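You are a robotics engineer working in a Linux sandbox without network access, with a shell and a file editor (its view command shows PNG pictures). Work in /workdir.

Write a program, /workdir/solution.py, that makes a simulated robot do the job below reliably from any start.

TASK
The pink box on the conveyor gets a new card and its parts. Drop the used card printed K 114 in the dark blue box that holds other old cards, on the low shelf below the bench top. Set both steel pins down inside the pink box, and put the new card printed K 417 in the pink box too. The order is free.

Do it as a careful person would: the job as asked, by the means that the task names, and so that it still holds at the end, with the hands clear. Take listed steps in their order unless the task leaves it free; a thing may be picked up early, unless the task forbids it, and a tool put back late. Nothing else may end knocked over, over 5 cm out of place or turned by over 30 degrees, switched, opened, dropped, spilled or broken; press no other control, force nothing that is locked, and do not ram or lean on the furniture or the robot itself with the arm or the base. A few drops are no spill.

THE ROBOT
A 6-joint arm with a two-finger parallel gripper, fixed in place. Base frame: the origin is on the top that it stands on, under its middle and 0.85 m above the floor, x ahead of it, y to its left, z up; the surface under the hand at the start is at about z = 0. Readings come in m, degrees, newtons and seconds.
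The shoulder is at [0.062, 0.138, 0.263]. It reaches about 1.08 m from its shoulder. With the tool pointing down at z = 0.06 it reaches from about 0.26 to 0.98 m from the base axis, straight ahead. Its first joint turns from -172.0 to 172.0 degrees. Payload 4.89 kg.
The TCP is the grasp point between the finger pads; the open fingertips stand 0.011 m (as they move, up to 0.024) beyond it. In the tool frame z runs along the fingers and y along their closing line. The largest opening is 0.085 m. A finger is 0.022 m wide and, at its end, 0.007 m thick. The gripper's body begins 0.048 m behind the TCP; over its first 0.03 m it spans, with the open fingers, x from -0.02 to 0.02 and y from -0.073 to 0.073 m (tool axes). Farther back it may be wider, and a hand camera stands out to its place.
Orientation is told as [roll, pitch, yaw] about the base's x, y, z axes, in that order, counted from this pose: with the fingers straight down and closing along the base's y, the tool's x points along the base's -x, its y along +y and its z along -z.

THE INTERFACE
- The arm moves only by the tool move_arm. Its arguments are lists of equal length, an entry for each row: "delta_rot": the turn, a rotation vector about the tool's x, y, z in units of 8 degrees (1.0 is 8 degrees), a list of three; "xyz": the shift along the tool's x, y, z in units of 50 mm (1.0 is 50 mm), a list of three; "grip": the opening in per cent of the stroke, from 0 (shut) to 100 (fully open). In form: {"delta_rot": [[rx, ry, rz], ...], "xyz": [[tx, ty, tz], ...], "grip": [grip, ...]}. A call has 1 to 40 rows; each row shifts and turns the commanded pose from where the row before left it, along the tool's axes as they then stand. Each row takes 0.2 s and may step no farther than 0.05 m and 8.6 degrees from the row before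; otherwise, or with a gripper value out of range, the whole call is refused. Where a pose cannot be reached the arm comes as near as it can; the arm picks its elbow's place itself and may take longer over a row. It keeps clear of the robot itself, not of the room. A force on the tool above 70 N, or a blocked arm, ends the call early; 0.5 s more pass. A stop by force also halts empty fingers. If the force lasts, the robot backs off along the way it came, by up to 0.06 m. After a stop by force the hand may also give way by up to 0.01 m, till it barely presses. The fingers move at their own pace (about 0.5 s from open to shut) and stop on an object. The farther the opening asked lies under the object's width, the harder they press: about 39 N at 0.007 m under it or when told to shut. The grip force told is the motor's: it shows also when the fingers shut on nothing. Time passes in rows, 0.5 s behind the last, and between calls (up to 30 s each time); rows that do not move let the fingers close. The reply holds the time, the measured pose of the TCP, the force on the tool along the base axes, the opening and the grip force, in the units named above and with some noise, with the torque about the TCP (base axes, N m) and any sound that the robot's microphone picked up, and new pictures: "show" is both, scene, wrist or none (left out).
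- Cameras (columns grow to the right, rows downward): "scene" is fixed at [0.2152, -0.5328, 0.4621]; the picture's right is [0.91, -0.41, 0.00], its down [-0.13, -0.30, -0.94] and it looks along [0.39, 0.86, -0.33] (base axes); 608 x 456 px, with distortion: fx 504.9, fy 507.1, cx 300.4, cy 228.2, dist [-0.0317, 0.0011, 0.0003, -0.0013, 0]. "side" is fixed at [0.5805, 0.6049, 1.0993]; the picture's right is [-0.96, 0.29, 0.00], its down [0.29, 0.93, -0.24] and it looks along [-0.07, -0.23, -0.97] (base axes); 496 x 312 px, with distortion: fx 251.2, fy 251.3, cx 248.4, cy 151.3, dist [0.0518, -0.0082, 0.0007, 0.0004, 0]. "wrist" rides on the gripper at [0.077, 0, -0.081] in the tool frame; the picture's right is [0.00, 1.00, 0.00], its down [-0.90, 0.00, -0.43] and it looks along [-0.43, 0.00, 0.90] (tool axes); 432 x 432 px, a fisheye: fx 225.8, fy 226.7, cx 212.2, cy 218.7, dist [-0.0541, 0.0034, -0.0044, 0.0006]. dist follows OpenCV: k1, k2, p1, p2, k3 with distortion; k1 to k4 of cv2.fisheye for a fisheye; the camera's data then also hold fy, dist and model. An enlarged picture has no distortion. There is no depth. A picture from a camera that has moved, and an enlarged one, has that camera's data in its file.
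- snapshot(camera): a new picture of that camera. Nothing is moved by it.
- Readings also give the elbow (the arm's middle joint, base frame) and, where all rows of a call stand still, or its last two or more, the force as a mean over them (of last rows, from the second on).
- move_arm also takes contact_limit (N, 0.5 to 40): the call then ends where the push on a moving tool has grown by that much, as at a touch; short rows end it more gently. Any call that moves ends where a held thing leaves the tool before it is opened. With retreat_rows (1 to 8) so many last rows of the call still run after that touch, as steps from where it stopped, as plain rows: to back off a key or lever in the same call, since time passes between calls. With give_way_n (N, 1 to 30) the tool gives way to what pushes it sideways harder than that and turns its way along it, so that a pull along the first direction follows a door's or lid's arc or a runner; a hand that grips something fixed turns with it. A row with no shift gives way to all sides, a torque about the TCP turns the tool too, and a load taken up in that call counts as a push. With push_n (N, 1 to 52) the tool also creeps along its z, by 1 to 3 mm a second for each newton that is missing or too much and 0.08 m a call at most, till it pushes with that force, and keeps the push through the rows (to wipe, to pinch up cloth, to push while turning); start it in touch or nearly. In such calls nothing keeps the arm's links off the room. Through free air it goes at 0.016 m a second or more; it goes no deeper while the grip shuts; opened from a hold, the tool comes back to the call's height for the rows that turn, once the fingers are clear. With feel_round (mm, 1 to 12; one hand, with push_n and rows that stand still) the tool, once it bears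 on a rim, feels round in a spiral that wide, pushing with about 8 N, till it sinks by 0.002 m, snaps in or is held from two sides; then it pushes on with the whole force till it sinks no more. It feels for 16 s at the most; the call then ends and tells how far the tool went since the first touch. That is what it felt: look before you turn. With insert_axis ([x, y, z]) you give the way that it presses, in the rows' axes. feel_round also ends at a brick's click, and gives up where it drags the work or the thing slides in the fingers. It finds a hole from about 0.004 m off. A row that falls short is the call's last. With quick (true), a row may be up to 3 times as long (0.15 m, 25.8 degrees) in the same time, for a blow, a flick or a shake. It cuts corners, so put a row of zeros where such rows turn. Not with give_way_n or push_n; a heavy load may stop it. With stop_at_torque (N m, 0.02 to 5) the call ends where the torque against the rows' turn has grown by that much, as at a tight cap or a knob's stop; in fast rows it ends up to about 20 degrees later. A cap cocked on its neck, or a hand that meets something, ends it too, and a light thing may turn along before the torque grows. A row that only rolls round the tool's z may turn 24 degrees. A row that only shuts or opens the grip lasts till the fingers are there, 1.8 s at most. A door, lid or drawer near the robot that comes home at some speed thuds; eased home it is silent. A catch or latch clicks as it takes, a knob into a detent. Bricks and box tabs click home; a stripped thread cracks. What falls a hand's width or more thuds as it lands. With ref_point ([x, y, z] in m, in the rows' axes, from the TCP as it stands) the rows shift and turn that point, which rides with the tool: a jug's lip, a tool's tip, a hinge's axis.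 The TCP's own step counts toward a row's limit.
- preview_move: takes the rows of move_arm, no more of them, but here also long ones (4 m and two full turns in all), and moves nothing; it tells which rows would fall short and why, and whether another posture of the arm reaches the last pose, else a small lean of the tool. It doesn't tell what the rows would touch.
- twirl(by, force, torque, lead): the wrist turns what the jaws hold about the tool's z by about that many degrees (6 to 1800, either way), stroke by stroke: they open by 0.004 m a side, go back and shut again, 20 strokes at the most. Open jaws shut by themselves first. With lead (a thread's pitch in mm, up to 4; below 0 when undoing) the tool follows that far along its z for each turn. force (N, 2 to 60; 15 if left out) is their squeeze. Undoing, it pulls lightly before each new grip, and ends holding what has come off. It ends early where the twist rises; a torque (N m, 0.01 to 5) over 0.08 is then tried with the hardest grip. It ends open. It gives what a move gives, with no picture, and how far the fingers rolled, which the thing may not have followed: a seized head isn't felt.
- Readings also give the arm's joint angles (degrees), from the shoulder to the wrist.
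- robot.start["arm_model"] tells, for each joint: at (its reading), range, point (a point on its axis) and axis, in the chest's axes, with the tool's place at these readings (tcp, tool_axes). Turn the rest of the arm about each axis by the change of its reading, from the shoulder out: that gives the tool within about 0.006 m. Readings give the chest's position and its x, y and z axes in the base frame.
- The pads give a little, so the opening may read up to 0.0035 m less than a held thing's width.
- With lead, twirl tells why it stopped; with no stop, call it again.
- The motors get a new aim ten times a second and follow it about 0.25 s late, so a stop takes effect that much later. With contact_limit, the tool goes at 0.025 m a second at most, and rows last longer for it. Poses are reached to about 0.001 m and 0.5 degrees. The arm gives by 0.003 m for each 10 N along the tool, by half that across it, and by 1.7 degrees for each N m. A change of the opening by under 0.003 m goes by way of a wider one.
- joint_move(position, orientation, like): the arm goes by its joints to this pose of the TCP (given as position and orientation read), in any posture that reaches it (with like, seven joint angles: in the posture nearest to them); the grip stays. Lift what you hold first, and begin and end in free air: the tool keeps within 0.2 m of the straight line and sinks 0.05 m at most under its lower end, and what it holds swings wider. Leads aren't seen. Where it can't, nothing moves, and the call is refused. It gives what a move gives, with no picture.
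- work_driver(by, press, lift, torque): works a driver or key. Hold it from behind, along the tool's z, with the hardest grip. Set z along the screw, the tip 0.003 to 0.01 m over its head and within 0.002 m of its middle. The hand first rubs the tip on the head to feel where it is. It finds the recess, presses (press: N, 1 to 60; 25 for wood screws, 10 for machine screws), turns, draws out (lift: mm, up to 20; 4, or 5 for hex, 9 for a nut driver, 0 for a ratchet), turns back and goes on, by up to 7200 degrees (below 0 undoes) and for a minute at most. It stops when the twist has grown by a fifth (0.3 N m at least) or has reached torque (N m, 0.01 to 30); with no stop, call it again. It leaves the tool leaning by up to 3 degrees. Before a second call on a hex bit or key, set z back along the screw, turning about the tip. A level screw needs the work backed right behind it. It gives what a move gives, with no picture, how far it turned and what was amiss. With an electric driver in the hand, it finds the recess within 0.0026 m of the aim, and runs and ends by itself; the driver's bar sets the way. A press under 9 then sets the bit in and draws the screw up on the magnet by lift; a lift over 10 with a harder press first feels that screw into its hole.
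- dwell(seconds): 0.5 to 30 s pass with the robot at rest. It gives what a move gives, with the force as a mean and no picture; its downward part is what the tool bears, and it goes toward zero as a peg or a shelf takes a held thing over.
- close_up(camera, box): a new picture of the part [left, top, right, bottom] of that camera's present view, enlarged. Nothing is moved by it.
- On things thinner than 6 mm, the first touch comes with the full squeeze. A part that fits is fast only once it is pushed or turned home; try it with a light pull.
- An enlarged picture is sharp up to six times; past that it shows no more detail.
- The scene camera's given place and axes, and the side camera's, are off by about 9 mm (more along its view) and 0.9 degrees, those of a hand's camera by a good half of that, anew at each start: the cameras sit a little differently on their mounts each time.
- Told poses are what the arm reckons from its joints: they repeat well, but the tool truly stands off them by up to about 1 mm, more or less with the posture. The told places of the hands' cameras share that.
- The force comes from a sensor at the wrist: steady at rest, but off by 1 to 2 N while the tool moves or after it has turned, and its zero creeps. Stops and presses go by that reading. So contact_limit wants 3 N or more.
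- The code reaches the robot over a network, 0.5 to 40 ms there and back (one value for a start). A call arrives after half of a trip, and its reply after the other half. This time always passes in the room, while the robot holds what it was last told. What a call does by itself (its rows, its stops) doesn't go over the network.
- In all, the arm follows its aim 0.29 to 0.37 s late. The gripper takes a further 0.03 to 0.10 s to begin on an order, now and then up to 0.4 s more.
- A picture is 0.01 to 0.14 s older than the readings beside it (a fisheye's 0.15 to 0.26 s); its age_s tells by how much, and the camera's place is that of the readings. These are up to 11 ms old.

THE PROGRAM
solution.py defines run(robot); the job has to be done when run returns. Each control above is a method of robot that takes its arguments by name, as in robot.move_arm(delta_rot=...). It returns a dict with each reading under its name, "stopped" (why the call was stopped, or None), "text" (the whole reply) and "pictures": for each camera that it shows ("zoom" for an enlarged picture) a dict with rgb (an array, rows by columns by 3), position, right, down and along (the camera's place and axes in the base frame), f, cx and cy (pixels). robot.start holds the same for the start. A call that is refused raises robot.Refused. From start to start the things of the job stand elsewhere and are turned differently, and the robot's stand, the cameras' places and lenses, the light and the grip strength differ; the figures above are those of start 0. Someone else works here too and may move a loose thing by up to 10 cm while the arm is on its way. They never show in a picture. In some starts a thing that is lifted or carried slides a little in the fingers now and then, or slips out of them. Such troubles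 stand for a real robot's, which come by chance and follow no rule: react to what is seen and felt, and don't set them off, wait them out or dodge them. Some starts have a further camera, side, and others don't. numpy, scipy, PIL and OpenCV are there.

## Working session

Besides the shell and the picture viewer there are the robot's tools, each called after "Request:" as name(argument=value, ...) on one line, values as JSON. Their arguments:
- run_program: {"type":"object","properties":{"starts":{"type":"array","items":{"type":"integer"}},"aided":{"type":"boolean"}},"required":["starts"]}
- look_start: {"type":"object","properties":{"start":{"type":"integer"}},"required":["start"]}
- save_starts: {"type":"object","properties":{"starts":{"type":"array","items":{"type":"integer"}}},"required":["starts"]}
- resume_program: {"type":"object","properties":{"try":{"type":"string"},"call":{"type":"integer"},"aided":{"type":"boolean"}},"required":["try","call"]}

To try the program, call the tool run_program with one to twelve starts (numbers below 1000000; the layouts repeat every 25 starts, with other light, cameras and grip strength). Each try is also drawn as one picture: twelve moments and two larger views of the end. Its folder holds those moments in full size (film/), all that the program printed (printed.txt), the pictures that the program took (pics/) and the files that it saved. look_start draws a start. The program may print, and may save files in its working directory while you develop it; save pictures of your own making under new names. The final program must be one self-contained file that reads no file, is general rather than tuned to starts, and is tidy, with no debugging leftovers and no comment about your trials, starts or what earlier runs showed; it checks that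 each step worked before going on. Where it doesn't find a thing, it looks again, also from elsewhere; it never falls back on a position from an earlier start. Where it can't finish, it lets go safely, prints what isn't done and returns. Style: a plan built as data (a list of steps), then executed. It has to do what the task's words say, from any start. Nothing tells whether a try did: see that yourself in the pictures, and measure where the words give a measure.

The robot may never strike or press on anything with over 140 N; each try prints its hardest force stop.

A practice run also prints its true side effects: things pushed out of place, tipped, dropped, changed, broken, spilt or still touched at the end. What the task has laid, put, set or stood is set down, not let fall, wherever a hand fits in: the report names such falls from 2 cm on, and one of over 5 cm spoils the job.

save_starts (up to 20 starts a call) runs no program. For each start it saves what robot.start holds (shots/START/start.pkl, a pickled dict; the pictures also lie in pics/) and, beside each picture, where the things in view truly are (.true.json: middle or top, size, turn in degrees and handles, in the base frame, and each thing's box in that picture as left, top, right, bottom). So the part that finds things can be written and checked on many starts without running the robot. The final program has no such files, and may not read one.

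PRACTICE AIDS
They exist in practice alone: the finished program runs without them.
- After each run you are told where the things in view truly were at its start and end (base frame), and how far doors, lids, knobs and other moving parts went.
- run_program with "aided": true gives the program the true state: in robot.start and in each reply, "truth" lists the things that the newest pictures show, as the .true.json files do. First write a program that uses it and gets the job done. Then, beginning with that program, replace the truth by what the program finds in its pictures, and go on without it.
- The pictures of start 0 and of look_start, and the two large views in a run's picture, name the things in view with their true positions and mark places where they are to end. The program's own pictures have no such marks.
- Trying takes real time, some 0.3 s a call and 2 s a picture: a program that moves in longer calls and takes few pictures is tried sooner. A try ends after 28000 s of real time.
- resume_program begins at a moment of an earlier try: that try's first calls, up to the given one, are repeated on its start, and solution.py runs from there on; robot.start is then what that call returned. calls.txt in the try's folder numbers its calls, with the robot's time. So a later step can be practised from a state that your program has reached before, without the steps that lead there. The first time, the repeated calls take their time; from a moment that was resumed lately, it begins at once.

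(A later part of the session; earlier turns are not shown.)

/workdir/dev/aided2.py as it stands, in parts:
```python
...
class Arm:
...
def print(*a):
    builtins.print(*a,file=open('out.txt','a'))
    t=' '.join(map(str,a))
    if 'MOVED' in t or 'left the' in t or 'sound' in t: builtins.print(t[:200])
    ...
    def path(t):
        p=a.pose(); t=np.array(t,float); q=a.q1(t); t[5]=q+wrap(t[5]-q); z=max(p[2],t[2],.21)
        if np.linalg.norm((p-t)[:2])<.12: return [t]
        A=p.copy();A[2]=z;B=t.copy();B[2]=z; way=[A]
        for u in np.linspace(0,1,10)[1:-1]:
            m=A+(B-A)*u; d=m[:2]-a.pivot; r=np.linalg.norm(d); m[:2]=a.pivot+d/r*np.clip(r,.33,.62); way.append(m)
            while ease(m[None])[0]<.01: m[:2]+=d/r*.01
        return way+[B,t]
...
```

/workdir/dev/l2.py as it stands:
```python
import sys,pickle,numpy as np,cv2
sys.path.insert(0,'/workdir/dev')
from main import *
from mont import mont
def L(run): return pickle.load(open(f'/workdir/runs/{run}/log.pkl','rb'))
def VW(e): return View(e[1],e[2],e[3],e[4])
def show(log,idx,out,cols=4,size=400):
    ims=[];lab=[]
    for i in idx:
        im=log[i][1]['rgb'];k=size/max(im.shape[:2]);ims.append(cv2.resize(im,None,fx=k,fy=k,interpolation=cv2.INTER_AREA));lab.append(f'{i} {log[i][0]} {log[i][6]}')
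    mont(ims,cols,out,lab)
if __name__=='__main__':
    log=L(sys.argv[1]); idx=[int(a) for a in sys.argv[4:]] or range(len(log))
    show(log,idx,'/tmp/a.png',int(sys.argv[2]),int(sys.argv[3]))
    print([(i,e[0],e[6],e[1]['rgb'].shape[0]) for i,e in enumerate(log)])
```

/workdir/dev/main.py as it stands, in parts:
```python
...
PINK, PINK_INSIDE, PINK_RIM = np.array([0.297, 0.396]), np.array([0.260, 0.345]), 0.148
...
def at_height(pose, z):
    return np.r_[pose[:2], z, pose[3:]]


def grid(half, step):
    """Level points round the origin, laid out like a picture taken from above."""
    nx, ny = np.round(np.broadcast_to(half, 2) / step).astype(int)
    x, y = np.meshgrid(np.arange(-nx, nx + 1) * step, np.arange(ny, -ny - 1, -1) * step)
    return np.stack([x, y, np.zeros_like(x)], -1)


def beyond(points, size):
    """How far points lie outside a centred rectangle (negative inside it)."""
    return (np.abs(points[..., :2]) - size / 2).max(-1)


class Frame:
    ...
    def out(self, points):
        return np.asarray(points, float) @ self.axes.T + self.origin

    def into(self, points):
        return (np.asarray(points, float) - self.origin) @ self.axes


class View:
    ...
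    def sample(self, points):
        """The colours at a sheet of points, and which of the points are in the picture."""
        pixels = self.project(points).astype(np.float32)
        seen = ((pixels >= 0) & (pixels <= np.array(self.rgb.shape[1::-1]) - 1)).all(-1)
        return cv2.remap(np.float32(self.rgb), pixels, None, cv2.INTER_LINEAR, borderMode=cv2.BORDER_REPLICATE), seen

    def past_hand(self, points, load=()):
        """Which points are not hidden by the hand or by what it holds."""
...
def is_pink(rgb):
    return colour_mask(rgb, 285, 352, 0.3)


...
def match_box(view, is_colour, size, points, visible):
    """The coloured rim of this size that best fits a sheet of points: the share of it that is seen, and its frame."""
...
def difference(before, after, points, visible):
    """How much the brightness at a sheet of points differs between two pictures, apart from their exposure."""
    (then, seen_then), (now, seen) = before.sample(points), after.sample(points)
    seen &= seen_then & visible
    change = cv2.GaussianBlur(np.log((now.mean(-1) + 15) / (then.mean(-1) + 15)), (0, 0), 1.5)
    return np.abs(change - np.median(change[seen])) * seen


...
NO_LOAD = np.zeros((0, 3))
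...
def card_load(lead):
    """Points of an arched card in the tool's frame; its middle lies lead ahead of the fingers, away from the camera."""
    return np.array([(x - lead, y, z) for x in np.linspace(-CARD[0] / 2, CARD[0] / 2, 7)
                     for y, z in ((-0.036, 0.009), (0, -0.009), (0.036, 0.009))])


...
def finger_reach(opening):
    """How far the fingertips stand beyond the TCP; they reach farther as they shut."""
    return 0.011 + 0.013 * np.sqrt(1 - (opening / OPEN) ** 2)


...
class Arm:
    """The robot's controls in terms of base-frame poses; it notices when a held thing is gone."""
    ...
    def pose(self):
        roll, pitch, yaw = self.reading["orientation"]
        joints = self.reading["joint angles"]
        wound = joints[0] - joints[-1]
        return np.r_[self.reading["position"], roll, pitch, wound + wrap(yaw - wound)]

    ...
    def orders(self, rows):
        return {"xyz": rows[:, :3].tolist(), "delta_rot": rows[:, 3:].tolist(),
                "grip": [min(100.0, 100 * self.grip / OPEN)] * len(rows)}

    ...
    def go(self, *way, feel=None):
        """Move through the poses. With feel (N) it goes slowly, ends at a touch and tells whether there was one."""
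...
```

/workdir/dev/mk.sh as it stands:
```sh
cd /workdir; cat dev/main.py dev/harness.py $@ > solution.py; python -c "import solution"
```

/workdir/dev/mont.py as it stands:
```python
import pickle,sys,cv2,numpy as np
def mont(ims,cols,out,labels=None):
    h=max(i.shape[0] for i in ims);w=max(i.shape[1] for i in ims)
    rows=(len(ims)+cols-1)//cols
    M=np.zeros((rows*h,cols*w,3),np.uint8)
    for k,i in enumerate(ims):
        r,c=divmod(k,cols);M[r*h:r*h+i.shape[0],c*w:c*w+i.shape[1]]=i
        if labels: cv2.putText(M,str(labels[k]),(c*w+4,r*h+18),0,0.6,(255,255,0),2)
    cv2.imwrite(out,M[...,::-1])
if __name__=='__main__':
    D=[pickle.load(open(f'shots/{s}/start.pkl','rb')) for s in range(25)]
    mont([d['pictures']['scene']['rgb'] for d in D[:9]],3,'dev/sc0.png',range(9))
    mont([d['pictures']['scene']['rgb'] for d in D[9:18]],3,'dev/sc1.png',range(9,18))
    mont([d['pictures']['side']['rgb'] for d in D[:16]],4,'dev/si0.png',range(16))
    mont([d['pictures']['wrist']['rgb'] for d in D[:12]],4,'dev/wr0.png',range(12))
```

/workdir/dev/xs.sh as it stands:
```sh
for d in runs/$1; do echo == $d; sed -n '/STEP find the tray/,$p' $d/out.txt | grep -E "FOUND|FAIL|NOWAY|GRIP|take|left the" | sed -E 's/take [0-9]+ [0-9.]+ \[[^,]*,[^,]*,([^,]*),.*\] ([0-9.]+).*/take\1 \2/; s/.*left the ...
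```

```bash
cd /workdir; sh dev/xs.sh '023_*'; grep -h spot_changes runs/023_*/out.txt | cut -c1-120 | head -40
```

```text
== runs/023_start104

F 27 5 [0.665, -0.614] tray -33 hd None 0.68 err 1 tilt 0 G 20 34 [0, 0] p0 take 0.0456 0.0192 
F 29 5 [0.715, -0.617] tray -31 hd None 0.65 err 1 tilt 0 G 20 34 [0, 0] p0 take 0.0452 0.0195 
F 32 9 [0.764, -0.604] tray -40 hd -18 0.35 err 1 tilt 97 G 20 34 [0, 0] p0 take 0.0288 0.0192 
F 35 9 [0.781, -0.614] tray -27 hd -180 0.44 err 4 tilt 97 G 20 34 [8, 0] p0 take 0.0288 0.0192 
F 38 9 [0.642, -0.617] tray -30 hd 0 0.47 err 2 tilt 97 G 20 34 [0, 0] p0 take 0.0287 0.0192 
F 48 34 [0.388, 0.095] tray 634 hd 174 0.31 err 3 tilt 51 G 20 34 [0, 0] p0 take 0.0223 0.0195 
F 51 9 [0.739, -0.646] tray -18 hd -180 0.29 err 1 tilt 97 G 20 34 [0, -4] p0 G 20 56 [3, -13] p0 G 46 82 [0, 17] p0 take 0.0261 0.0464 
F 54 9 [0.625, -0.558] tray -18 hd -102 0.37 err 2 tilt 97 G 46 82 [0, 13] p0 take 0.0262 0.0461 
F 65 38 [0.396, 0.015] tray 501 hd -90 0.38 err 1 tilt 101 G 46 60 [0, 0] p0 take 0.0139 0.048 
F 84 62 [0.583, -0.37] tray 146 hd 96 0.35 err 34 tilt 0 G 46 60 [-8, 0] p0 take 0.0344 0.0346 
F 101 78 [0.557, -0.391] tray 121 hd None 0.42 err 1 tilt 0 G 20 34 [0, 0] p0 SLIP take 0.0412 0.0192
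== runs/023_start128

F 18 5 [0.667, -0.638] tray -34 hd None 0.66 err 2 tilt 0 G 20 34 [0, 0] p0 take 0.0456 0.0191 
F 22 5 [0.717, -0.641] tray -31 hd None 0.55 err 2 tilt 0 G 20 34 [0, 0] p0 take 0.0452 0.0195 
F 29 22 [0.453, -0.175] tray 376 hd 174 0.33 err 9 tilt 55 G 46 60 [-8, 0] p0 take 0.0393 0.0248 SLIP 
F 35 18 [0.451, -0.17] tray 381 hd 174 0.37 err 6 tilt 53 G 46 60 [0, 0] p0 take 0.0213 0.0508 SLIP FAIL the fingers are empty 
F 38 9 [0.689, -0.698] tray -15 hd -162 0.48 err 1 tilt 97 G 46 60 [8, 0] p0 take 0.0264 0.0465 
F 41 9 [0.695, -0.657] tray -55 hd 96 0.52 err 2 tilt 97 G 20 34 [0, 0] p0 take 0.0293 0.0191 SLIP 
F 44 9 [0.722, -0.622] tray -38 hd 90 0.5 err 2 tilt 97 G 20 34 [0, 0] p0 take 0.0292 0.0191 
F 52 26 [0.272, -0.082] tray 595 hd 114 0.42 err 2 tilt 85 G 20 34 [0, 0] p0 take 0.0248 0.0201 SLIP FAIL the fingers are empty 
F 58 18 [0.629, -0.528] tray 76 hd -132 0.43 err 1 tilt 97 G 20 34 [0, 0] p0 take 0.025 0.0191 
F 65 22 [0.398, -0.105] tray 542 hd 0 0.33 err 5 tilt 51 G 20 34 [0, 0] p0 take 0.0204 0.0191 SLIP 
F 73 26 [0.408, -0.1] tray 544 hd 30 0.5 err 2 tilt 69 G 20 56 [0, -13] p0 take 0.025 0.0201 
F 80 22 [0.196, -0.05] tray 644 hd 168 0.49 err 2 tilt 87 G 20 56 [8, 13] p0 take 0.0241 0.0297 SLIP 
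F 89 30 [0.214, -0.04] tray 650 hd -180 0.28 err 2 tilt 55 G 20 34 [0, 0] p0 take 0.0232 0.0191 
F 99 34 [0.571, -0.306] tray 305 hd 162 0.3 err 6 tilt 97 G 20 56 [-8, -13] p0 take 0.054 0.0 SLIP 
F 108 30 [0.573, -0.294] tray 317 hd 168 0.4 err 2 tilt 97 G 20 34 [-8, -4] p0 take 0.0419 0.0281 SLIP 
F 118 34 [0.578, -0.281] tray 327 hd -180 0.41 err 3 tilt 97 G 46 82 [-8, 13] p0 take 0.0485 0.0063
== runs/023_start130

F 19 5 [0.663, -0.543] tray -33 hd None 0.67 err 1 tilt 0 G 20 34 [0, 0] p0 take 0.0447 0.0191 
F 23 5 [0.714, -0.545] tray -31 hd None 0.59 err 0 tilt 0 G 20 34 [0, 0] p0 take 0.0461 0.0195 
F 51 106 [0.521, -0.181] tray 276 hd 126 0.21 err 177 tilt 180 G 20 56 [-13, 18] p0 take 0.024 0.0 
F 79 106 [0.507, -0.184] tray 273 hd 78 0.2 err 182 tilt 180 G 20 56 [-11, -10] p0 take 0.0233 0.0 
F 107 106 [0.521, -0.176] tray 281 hd 126 0.2 err 182 tilt 180 G 20 56 [-11, 10] p0 take 0.0245 0.0 FAIL pick
  227 spot_changes [(1.059, 250), (0.485, 342), (0.37, 239), (0.35, 289), (0.311, 268)] 0.2s
  230 spot_changes [(0.427, 281), (0.395, 187), (0.334, 189), (0.274, 169), (0.248, 58)] 0.2s
  233 spot_changes [(0.372, 14), (0.131, 412), (0.096, 189), (0.095, 369), (0.094, 256)] 0.1s
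  314 spot_changes [(1.095, 250), (0.556, 341), (0.369, 288), (0.356, 239), (0.34, 245)] 0.2s
  317 spot_changes [(0.427, 188), (0.397, 256), (0.36, 16), (0.335, 188), (0.32, 154)] 0.1s
  320 spot_changes [(0.23, 25), (0.228, 113), (0.154, 196), (0.14, 267), (0.134, 34)] 0.1s
  366 spot_changes [(1.093, 250), (0.546, 341), (0.368, 288), (0.353, 239), (0.324, 244)] 0.1s
  369 spot_changes [(0.415, 187), (0.392, 255), (0.35, 154), (0.346, 188), (0.248, 58)] 0.1s
  372 spot_changes [(0.21, 309), (0.141, 14), (0.125, 162), (0.12, 112), (0.118, 209)] 0.1s
  446 spot_changes [(0.785, 266), (0.722, 465), (0.701, 524), (0.688, 280), (0.668, 311)] 0.2s
  449 spot_changes [(0.76, 357), (0.689, 206), (0.606, 457), (0.542, 81), (0.392, 185)] 0.2s
  452 spot_changes [(0.363, 443), (0.34, 371), (0.292, 364), (0.286, 392), (0.231, 403)] 0.2s
  124 spot_changes [(0.284, 553), (0.243, 525), (0.226, 14), (0.116, 112), (0.1, 108)] 0.2s
  127 spot_changes [(0.337, 3), (0.172, 338), (0.154, 96), (0.118, 251), (0.116, 185)] 0.2s
  130 spot_changes [(0.226, 15), (0.202, 252), (0.165, 355), (0.16, 4), (0.152, 331)] 0.2s
  150 spot_changes [(0.276, 558), (0.251, 15), (0.244, 529), (0.13, 178), (0.128, 123)] 0.2s
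  153 spot_changes [(0.411, 1), (0.28, 113), (0.179, 169), (0.133, 97), (0.13, 485)] 0.2s
  156 spot_changes [(0.332, 12), (0.182, 243), (0.18, 242), (0.173, 163), (0.172, 284)] 0.2s
  237 spot_changes [(0.563, 797), (0.558, 743), (0.363, 722), (0.186, 596), (0.142, 310)] 0.2s
  240 spot_changes [(0.439, 598), (0.347, 13), (0.327, 635), (0.166, 253), (0.143, 523)] 0.2s
  243 spot_changes [(0.411, 9), (0.162, 298), (0.151, 512), (0.149, 213), (0.142, 6)] 0.2s
  268 spot_changes [(0.57, 190), (0.564, 227), (0.362, 178), (0.268, 17), (0.16, 384)] 0.2s
  271 spot_changes [(0.373, 28), (0.363, 19), (0.316, 85), (0.153, 316), (0.122, 518)] 0.2s
  274 spot_changes [(0.196, 250), (0.177, 426), (0.167, 423), (0.152, 5), (0.144, 314)] 0.1s
  299 spot_changes [(0.578, 696), (0.566, 661), (0.371, 614), (0.194, 500), (0.177, 11)] 0.1s
  302 spot_changes [(0.444, 504), (0.361, 550), (0.164, 160), (0.152, 16), (0.144, 220)] 0.2s
  305 spot_changes [(0.49, 30), (0.264, 269), (0.204, 249), (0.203, 196), (0.17, 183)] 0.2s
  329 spot_changes [(0.607, 700), (0.572, 665), (0.376, 20), (0.364, 615), (0.193, 503)] 0.2s
  332 spot_changes [(0.44, 508), (0.391, 16), (0.353, 554), (0.292, 158), (0.199, 212)] 0.2s
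  335 spot_changes [(0.262, 18), (0.191, 280), (0.166, 171), (0.154, 179), (0.138, 202)] 0.2s
  364 spot_changes [(0.606, 871), (0.558, 810), (0.362, 800), (0.188, 670), (0.115, 375)] 0.1s
  367 spot_changes [(0.435, 670), (0.337, 702), (0.245, 16), (0.131, 328), (0.111, 473)] 0.1s
  370 spot_changes [(0.664, 15), (0.259, 210), (0.215, 415), (0.195, 171), (0.175, 503)] 0.2s
  394 spot_changes [(0.575, 866), (0.559, 808), (0.367, 794), (0.207, 366), (0.189, 665)] 0.2s
  397 spot_changes [(0.436, 666), (0.355, 20), (0.321, 701), (0.142, 460), (0.114, 361)] 0.1s
  400 spot_changes [(0.279, 7), (0.182, 413), (0.179, 243), (0.147, 5), (0.133, 114)] 0.2s
  433 spot_changes [(0.581, 436), (0.559, 414), (0.364, 351), (0.189, 242), (0.167, 12)] 0.1s
  436 spot_changes [(0.427, 250), (0.346, 305), (0.258, 17), (0.231, 219), (0.215, 157)] 0.2s
  439 spot_changes [(0.265, 426), (0.196, 274), (0.171, 241), (0.151, 5), (0.147, 286)] 0.2s
  475 spot_changes [(0.588, 447), (0.566, 429), (0.371, 361), (0.294, 16), (0.193, 255)] 0.2s
```

```bash
cd /workdir && grep -E "is_pink|STEP" runs/023_start104/out.txt | head -20 | cut -c1-120; python dev/l2.py 023_start104 4 390 1 2 14 16 22 23 24 84 | cut -c1-900; grep -h is_pink runs/0[12]*/out.txt | awk -F, '{print $2}' | sort -n | uniq -c | head -14 | paste -sd' '
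```

```text
STEP find the pink box 0 0.0
  3 match_box ('is_pink', 0.58, 90, ([-8.3, -1.6, 74.0], -90.0)) 0.7s
STEP find and read the cards 3 4.1
STEP drop the used card in the dark blue box 22 33.3
STEP lay the new card in the pink box 46 81.5
  58 match_box ('is_pink', 0.24, 90, ([-2.9, 2.6, 74.0], -90.0)) 0.8s
  61 match_box ('is_pink', 0.21, 0, ([-51.0, 48.6, 74.0], -90.0)) 1.0s
  64 match_box ('is_pink', 0.22, 90, ([-1.3, 0.8, 74.0], -90.0)) 1.2s
  81 match_box ('is_pink', 0.22, 90, ([-1.0, 1.9, 74.0], -90.0)) 0.9s
  84 match_box ('is_pink', 0.22, 90, ([-1.2, 0.9, 74.0], -90.0)) 0.9s
  87 match_box ('is_pink', 0.22, 90, ([-1.4, -2.8, 74.0], -90.0)) 0.8s
  104 match_box ('is_pink', 0.21, 0, ([-48.1, 49.4, 74.0], -90.0)) 0.9s
  107 match_box ('is_pink', 0.22, 90, ([-0.6, 1.2, 74.0], -90.0)) 0.8s
  110 match_box ('is_pink', 0.21, 90, ([-1.5, -2.9, 74.0], -90.0)) 0.8s
STEP find the tray of pins 115 185.5
STEP survey the pins' way 115 185.5
STEP pick 124 197.4
STEP pick 138 224.3
STEP pick 155 257.5
STEP pick 176 293.9
[(0, '__init__', 0, 432), (1, 'find_pink_box', 3, 432), (2, 'view_over', 6, 432), (3, 'calibrate_on_cards', 10, 432), (4, 'calibrate_on_cards', 14, 432), (5, 'calibrate_on_cards', 18, 432), (6, 'calibrate_on_cards', 22, 432), (7, 'find_dark_box', 25, 432), (8, 'find_dark_box', 27, 432), (9, 'look_down_on', 31, 432), (10, 'drop_card', 46, 432), (11, 'look_down_on', 50, 432), (12, 'look_over_pink_box', 58, 432), (13, 'look_over_pink_box', 61, 432), (14, 'look_over_pink_box', 64, 432), (15, 'look_down_on', 73, 432), (16, 'look_over_pink_box', 81, 432), (17, 'look_over_pink_box', 84, 432), (18, 'look_over_pink_box', 87, 432), (19, 'look_down_on', 96, 432), (20, 'look_over_pink_box', 104, 432), (21, 'look_over_pink_box', 107, 432), (22, 'look_over_pink_box', 110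, 432), (23, 'view_over', 118, 432), (24, 'view_over', 121, 432), (25, 'view_over', 124, 432), (26, 'pins_in_tray', 127, 432), (27, '
      3  0.21       5  0.22       1  0.24       1  0.42       1  0.43       3  0.44       1  0.47       1  0.48       1  0.49       1  0.5       3  0.54       3  0.58       1  0.59       2  0.6
```

View /tmp/a.png

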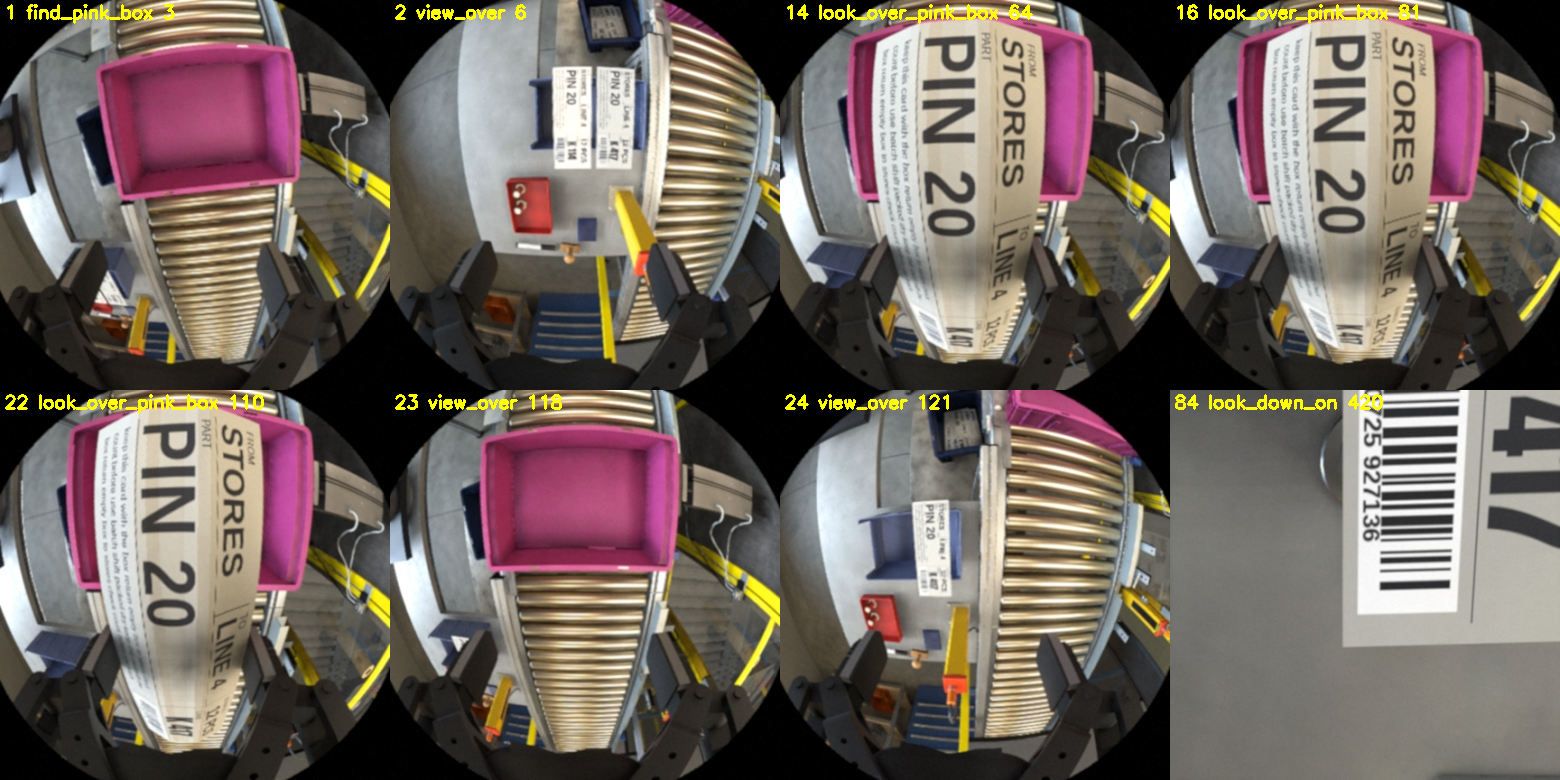

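```bash
cd /workdir && cat > /tmp/v.py <<'E'
import sys; sys.path.insert(0,'dev')
from l2 import *
ims=[];lab=[]
for run,idx in (('023_start104',(1,14,23)),('023_start130',(2,13,15))):
  log=L(run)
  for i in idx:
    v=VW(log[i]); pts=grid(0.3,0.0015)+at_height(v.eye,PINK_RIM); rgb,seen=v.sample(pts); m=is_pink(rgb)
    load=card_load(0) if 0.05<v.opening<0.075 else NO_LOAD
    vis=v.past_hand(pts,load)&seen
    im=np.uint8(rgb*(0.4+0.6*vis[...,None])); im[m^ndimage.binary_erosion(m)]=(0,255,0)
    p2=grid(0.42,0.003)+at_height(v.eye,PINK_RIM); sh,box=match_box(v,is_pink,PINK,p2,v.past_hand(p2,load))
    im[np.abs(beyond(box.into(pts),PINK))<0.001]=(255,255,0); ims.append(im); lab.append(f'{i} {sh:.2f}'); print(v.pose.round(3),v.opening,log[i][4].round(4),v.focal,v.dist)
mont(ims,3,'/tmp/a.png',lab)
E
python /tmp/v.py; grep -E "take|fit_mount|spot_posts" runs/023_start104/out.txt | head -5
```

```text
[  0.666  -0.15    0.459  -0.2    -0.2   -96.9  ] 0.0851 [0. 0. 0. 0. 0. 0.] [225.8 226.7] [-0.0541  0.0034 -0.0044  0.0006]
[  0.699  -0.177   0.369  -0.1    -0.1   -89.6  ] 0.0685 [-0.0063  0.007   0.0146  0.0068  0.0087 -0.005 ] [225.8 226.7] [-0.0541  0.0034 -0.0044  0.0006]
[  0.7    -0.178   0.459   0.      0.    -89.9  ] 0.0851 [-0.0063  0.007   0.0146  0.0068  0.0087 -0.005 ] [225.8 226.7] [-0.0541  0.0034 -0.0044  0.0006]
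[ 0.271  0.705  0.46  -0.1   -0.3    0.1  ] 0.0853 [0. 0. 0. 0. 0. 0.] [225.8 226.7] [-0.0541  0.0034 -0.0044  0.0006]
[ 0.278  0.7    0.37  -0.2    0.2    0.5  ] 0.0689 [-0.0068 -0.0017  0.008   0.0069  0.0057 -0.0003] [225.8 226.7] [-0.0541  0.0034 -0.0044  0.0006]
[0.275 0.698 0.461 0.    0.    0.6  ] 0.0853 [-0.0068 -0.0017  0.008   0.0069  0.0057 -0.0003] [225.8 226.7] [-0.0541  0.0034 -0.0044  0.0006]
  6 spot_posts [([0.675, -0.34, 0.0], [0.835, -0.295, 0.39]), ([0.915, -0.385, 0.0], [1.0, -0.35, 0.39]), ([-2.1, -4.6, -74.0], -90.0), -89.92] 0.0s
  22 fit_mount (array([-6.3,  7. , 14.6]), array([ 0.39,  0.5 , -0.29]), np.float64(0.21)) 0.4s
  22 spot_posts [([0.665, -0.345, 0.0], [0.79, -0.295, 0.39]), ([0.895, -0.39, 0.0], [1.0, -0.35, 0.39]), ([0.7, -1.0, -74.0], -90.0), -89.73] 0.0s
  take 35 54.9 [0.2443, -0.5464, 0.1301, -0.4, -0.3, -89.3] 0.0685 3.6
  take 54 93.6 [0.3302, -0.5708, 0.1294, 0.2, 0.4, -89.7] 0.0685 3.3
```

View /tmp/a.png

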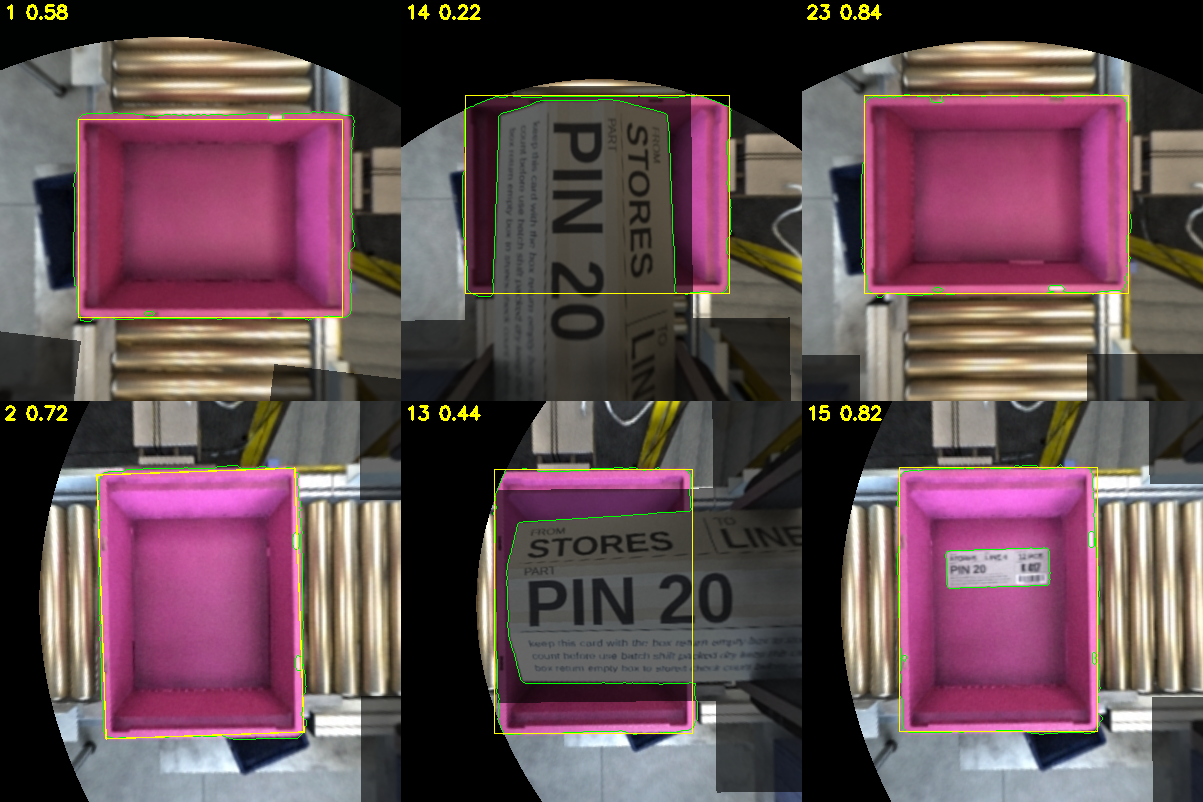

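```bash
cd /workdir && cat > dev/o7.py <<'E'
import sys; sys.path.insert(0,'dev')
from l2 import *
def pairs(run):
    log=L(run); refs=[i for i,e in enumerate(log) if e[0]=='view_over']
    for i,e in enumerate(log):
        if e[0]=='changed_places':
            r=min(refs[::-1],key=lambda r:np.linalg.norm(log[r][2][:3]-e[2][:3])); yield i,VW(log[r]),VW(e),e[5]['steel pin']
if __name__=='__main__':
    ims=[];lab=[]
    for a in sys.argv[1:]:
        run,k=a.split(':'); i,b,v,T=list(pairs(run))[int(k)]
        pts=grid(0.42,0.0012)+at_height(b.eye,0.013); ch=difference(b,v,pts,b.past_hand(pts))
        for im in (b.sample(pts)[0],v.sample(pts)[0],np.dstack([ch*400]*3)):
            ims.append(cv2.resize(np.uint8(im.clip(0,255)),(420,420),interpolation=cv2.INTER_AREA)); lab.append(f'{run[-3:]} {i}')
        print((v.pose-b.pose).round(4),b.picture.get('age_s'))
    mont(ims,3,'/tmp/a.png',lab)
E
python dev/o7.py 023_start130:3 023_start128:9 023_start128:2
```

```text
[-1.e-04  2.e-04  2.e-04 -2.e-01  0.e+00 -1.e-01] 0.229
[-0.0008  0.0006 -0.0012  0.1    -0.3     0.1   ] 0.165
[-0.0014 -0.0002 -0.0013 -0.1    -0.2     0.1   ] 0.166
```

View /tmp/a.png

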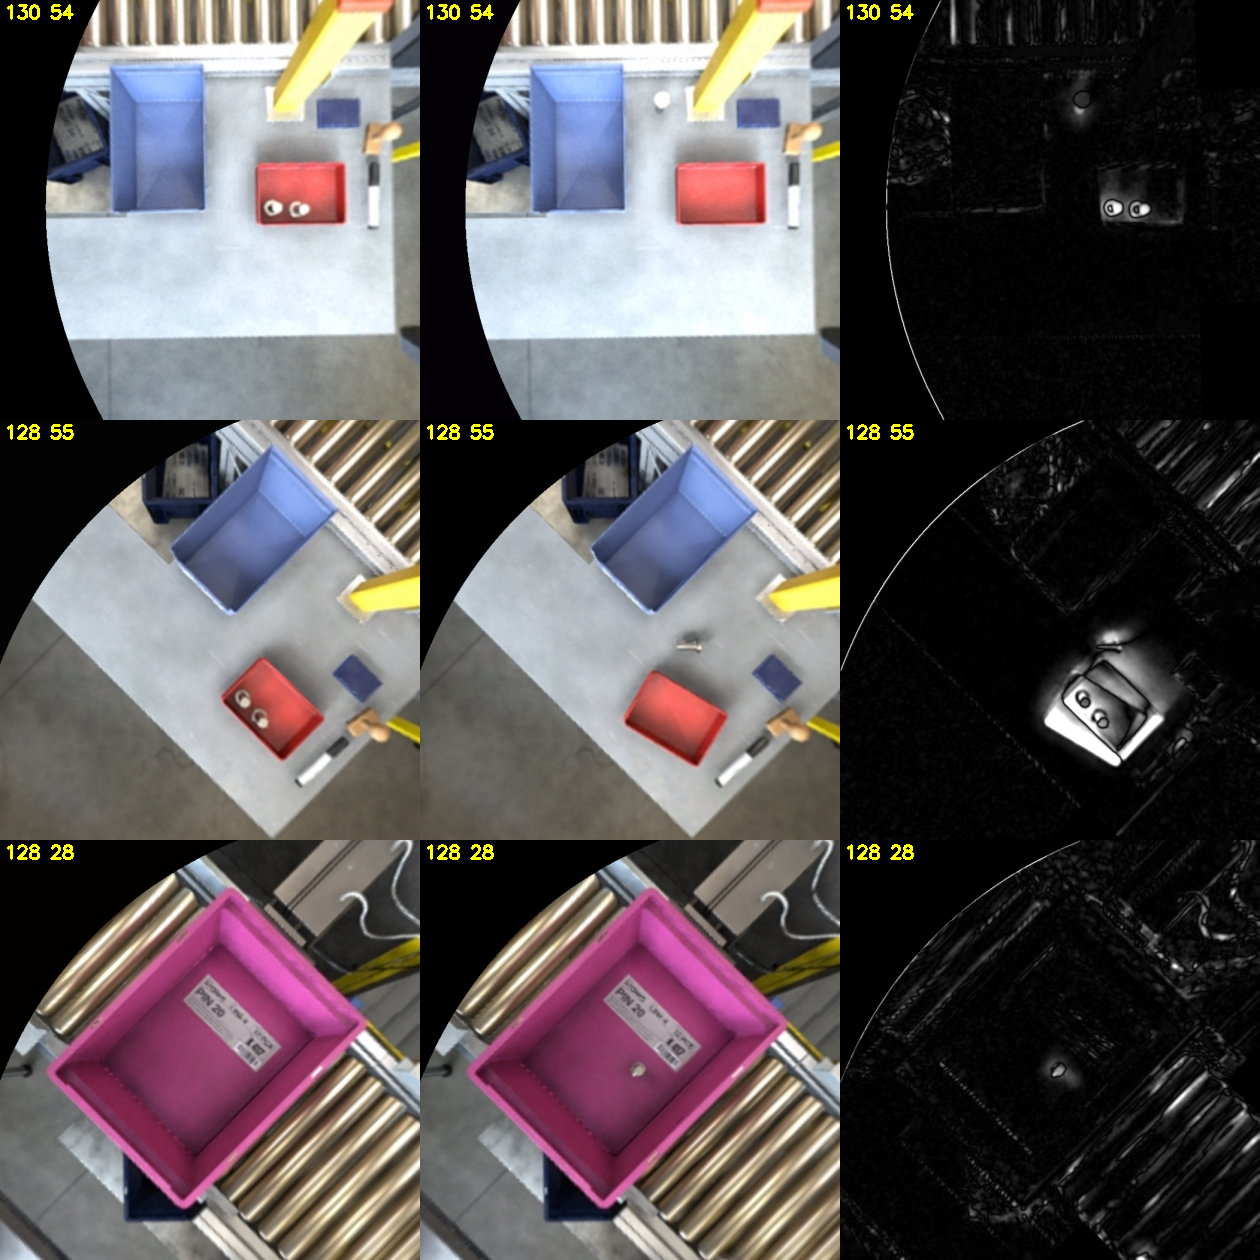

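```bash
cd /workdir && python dev/l2.py 023_start128 4 390 29 99 108 118 >/dev/null; sed -n '/FOUND 99/,/STEP check/p' runs/023_start128/out.txt | grep -vE "spot_|match_box" | cut -c1-190; grep spot_posts runs/023_start128/out.txt | tail -1
```

```text
FOUND 99 34 [0.571, -0.306] tray 305 hd 162 0.3 err 6 tilt 97
GRIP 20 56 [-8, -13] p0
  stop 458 756.4 stopped in row 5: the force on the tool changed by as much as was aske [0.8419, -0.2684, 0.0466] [0.2, -0.5, 1.1] 0.0561 0.2 None
  stop 460 758.8 stopped in row 1: the force on the tool changed by as much as was aske [0.8422, -0.2688, 0.0506] [-1.0, -0.2, 3.0] 0.0244 0.0 None
  take 461 760.2 [0.8426, -0.2689, 0.054, -0.1, -0.5, -62.9] 0.0 15.9
  stop 462 761.3 stopped in row 3: the held thing left the tool; the commanded pose is  [0.8422, -0.2682, 0.0646] [0.0, -0.4, 1.6] 0.0 19.3 None
FOUND 108 30 [0.573, -0.294] tray 317 hd 168 0.4 err 2 tilt 97
GRIP 20 34 [-8, -4] p0
  stop 496 811.6 stopped in row 6: the force on the tool changed by as much as was aske [0.8436, -0.2633, 0.0418] [-0.3, -0.2, -0.2] 0.0343 0.0 None
  stop 498 814.0 stopped in row 1: the force on the tool changed by as much as was aske [0.8436, -0.2634, 0.0419] [-0.4, 0.0, 0.8] 0.0281 12.5 None
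  take 499 815.2 [0.8436, -0.2634, 0.0419, -0.3, -0.1, -56.8] 0.0281 25.2
  stop 500 817.2 stopped in row 8: the held thing left the tool; the commanded pose is  [0.8441, -0.2636, 0.1765] [0.5, -0.1, 1.0] 0.0 20.7 None
FOUND 118 34 [0.578, -0.281] tray 327 hd -180 0.41 err 3 tilt 97
GRIP 46 82 [-8, 13] p0
  stop 538 870.6 stopped in row 6: the force on the tool changed by as much as was aske [0.8647, -0.2581, 0.0348] [0.1, 0.4, 1.0] 0.0825 0.6 None
  stop 540 873.5 stopped in row 1: the force on the tool changed by as much as was aske [0.8649, -0.2585, 0.0437] [-0.4, 0.0, 3.8] 0.0502 0.1 None
  take 541 875.5 [0.8652, -0.2582, 0.0485, -0.2, 0.0, 45.3] 0.0063 25.4
STEP check the pink box 543 881.1
  22 spot_posts [([0.67, -0.345, 0.0], [0.81, -0.29, 0.39]), ([0.9, -0.395, 0.0], [1.0, -0.355, 0.39]), ([1.3, 0.3, -74.0], -45.0), -44.83] 0.0s
```

View /tmp/a.png

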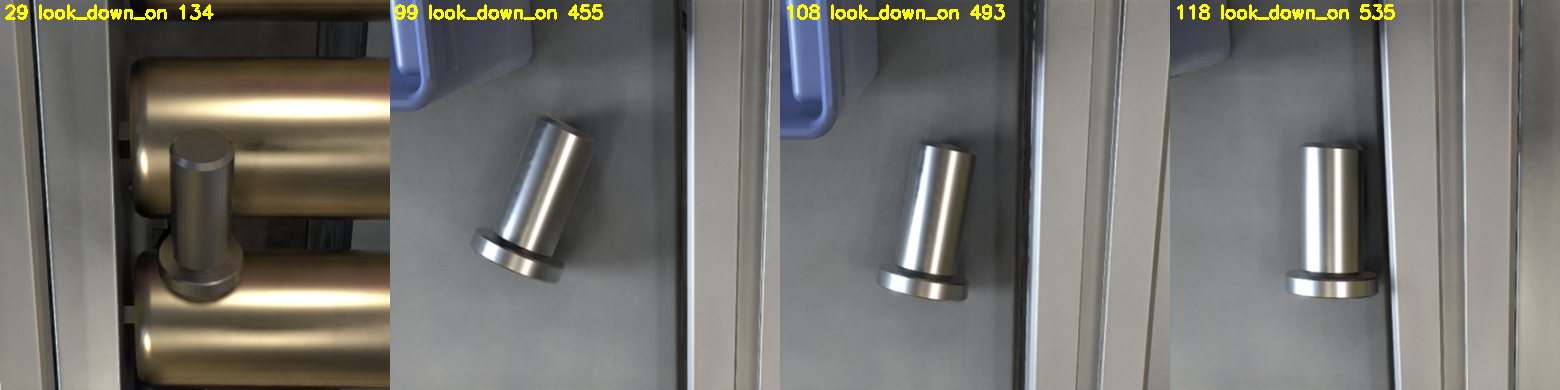

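```bash
cd /workdir && cat > dev/x3.py <<'E'

def _run(robot):
    robot.start.setdefault('pictures',{}); robot.start['pictures']['wrist']=robot.snapshot(camera='wrist')['pictures']['wrist']
    arm=Arm(robot)
    arm.go(at_height(arm.pose,0.3),np.r_[0.43,0.22,0.3,0,0,0])
    for op in (0.034,0.060):
        arm.grip=op; out=[]
        y0=0.15+op/2+0.032
        arm.go(np.r_[0.43,y0,0.06,0,0,0])
        for depth in (-0.001,0.002,0.005,0.009,0.013,0.018,0.023,0.028,0.034):
            z=finger_reach(op)-depth
            arm.go(np.r_[0.43,y0,z,0,0,0])
            rows=arm.rows([np.r_[0.43,0.15+op/2-0.002,z,0,0,0]],0.001,8)
            arm.reading=robot.move_arm(**arm.orders(rows[:40]),contact_limit=3)
            out.append((round(1e3*(finger_reach(op)-arm.pose[2]),1).item(),round(1e3*(arm.pose[1]-0.15-arm.reading['grip_width']/2),1).item(),bool(arm.reading['stopped'])))
            arm.go(np.r_[0.43,y0,z,0,0,0])
        print(op,out)
        arm.go(np.r_[0.43,y0,0.06,0,0,0])
E
sh dev/mk.sh dev/x3.py; sed -n 20,30p runs/022_start205/calls.txt | paste -sd';'
```

```text
20 28.7 s dwell;21 28.7 s close_up;22 29.9 s preview_move;23 33.7 s move_arm;24 34.7 s dwell;25 34.7 s close_up;26 36.2 s preview_move;27 42.1 s move_arm;28 42.1 s snapshot;29 43.7 s dwell;30 43.8 s close_up
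```

Request:
resume_program(try="022_start205", call=25, aided=true)

```text
start 205: the program ran to its end; ended at 193 s after 60 calls; force stops 0; side effects: none; picture: runs/024_start205/film.png
truly, at the start (base frame, m): used card middle [0.67, 0.245, 0.125], turned 0.0 degrees; small plastic box middle [0.334, 0.418, -0.223], turned 23.0 degrees; steel pin middle [0.868, 0.163, 0.027], turned 47.0 degrees; plastic box middle [0.2, 0.7, 0.074], turned 0.0 degrees; steel pin middle [0.918, 0.16, 0.027], turned 52.0 degrees; box card middle [0.67, 0.33, 0.125], turned 0.0 degrees; right card clip middle [0.345, 0.612, 0.06], turned to -0.0 degrees (shut 0.0, open 12.0)
truly, at the end (base frame, m): used card middle [0.67, 0.245, 0.125], turned 0.0 degrees; small plastic box middle [0.334, 0.418, -0.223], turned 23.0 degrees; steel pin middle [0.868, 0.163, 0.027], turned 47.0 degrees; plastic box middle [0.2, 0.7, 0.074], turned 0.0 degrees; steel pin middle [0.918, 0.16, 0.027], turned 52.0 degrees; box card middle [0.67, 0.33, 0.125], turned 0.0 degrees; parts bin middle [0.661, 0.275, 0.063], turned 0.0 degrees; right card clip middle [0.345, 0.612, 0.06], turned to -0.0 degrees (shut 0.0, open 12.0); used card middle [0.314, 0.408, -0.292], turned -63.0 degrees; used card middle [0.356, 0.429, -0.293], turned -74.0 degrees; used card middle [0.296, 0.406, -0.293], turned -67.0 degrees
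truly, parts that move: right card clip turns from 0 (shut) to 12 (open) degrees: -0 at the start, -0 to -0 on the way, -0 at the end; conveyor roller turns from 0 (shut) to 360 (open) degrees: 0 at the start, 0 to 0 on the way, 0 at the end
0.034 [(-0.7, -2.7, False), (1.9, 3.3, True), (5.1, 4.4, True), (9.6, 13.2, True), (13.3, 13.5, True), (18.3, 13.6, True), (22.8, 13.5, True), (27.6, 13.6, True), (34.8, 14.4, True)]
0.06 [(-1.3, -2.3, False), (1.6, 3.7, True), (4.7, 6.5, True), (9.2, 12.5, True), (13.7, 13.6, True), (18.3, 13.6, True), (23.1, 13.3, True), (27.8, 13.6, True), (33.6, 14.4, True)]
```

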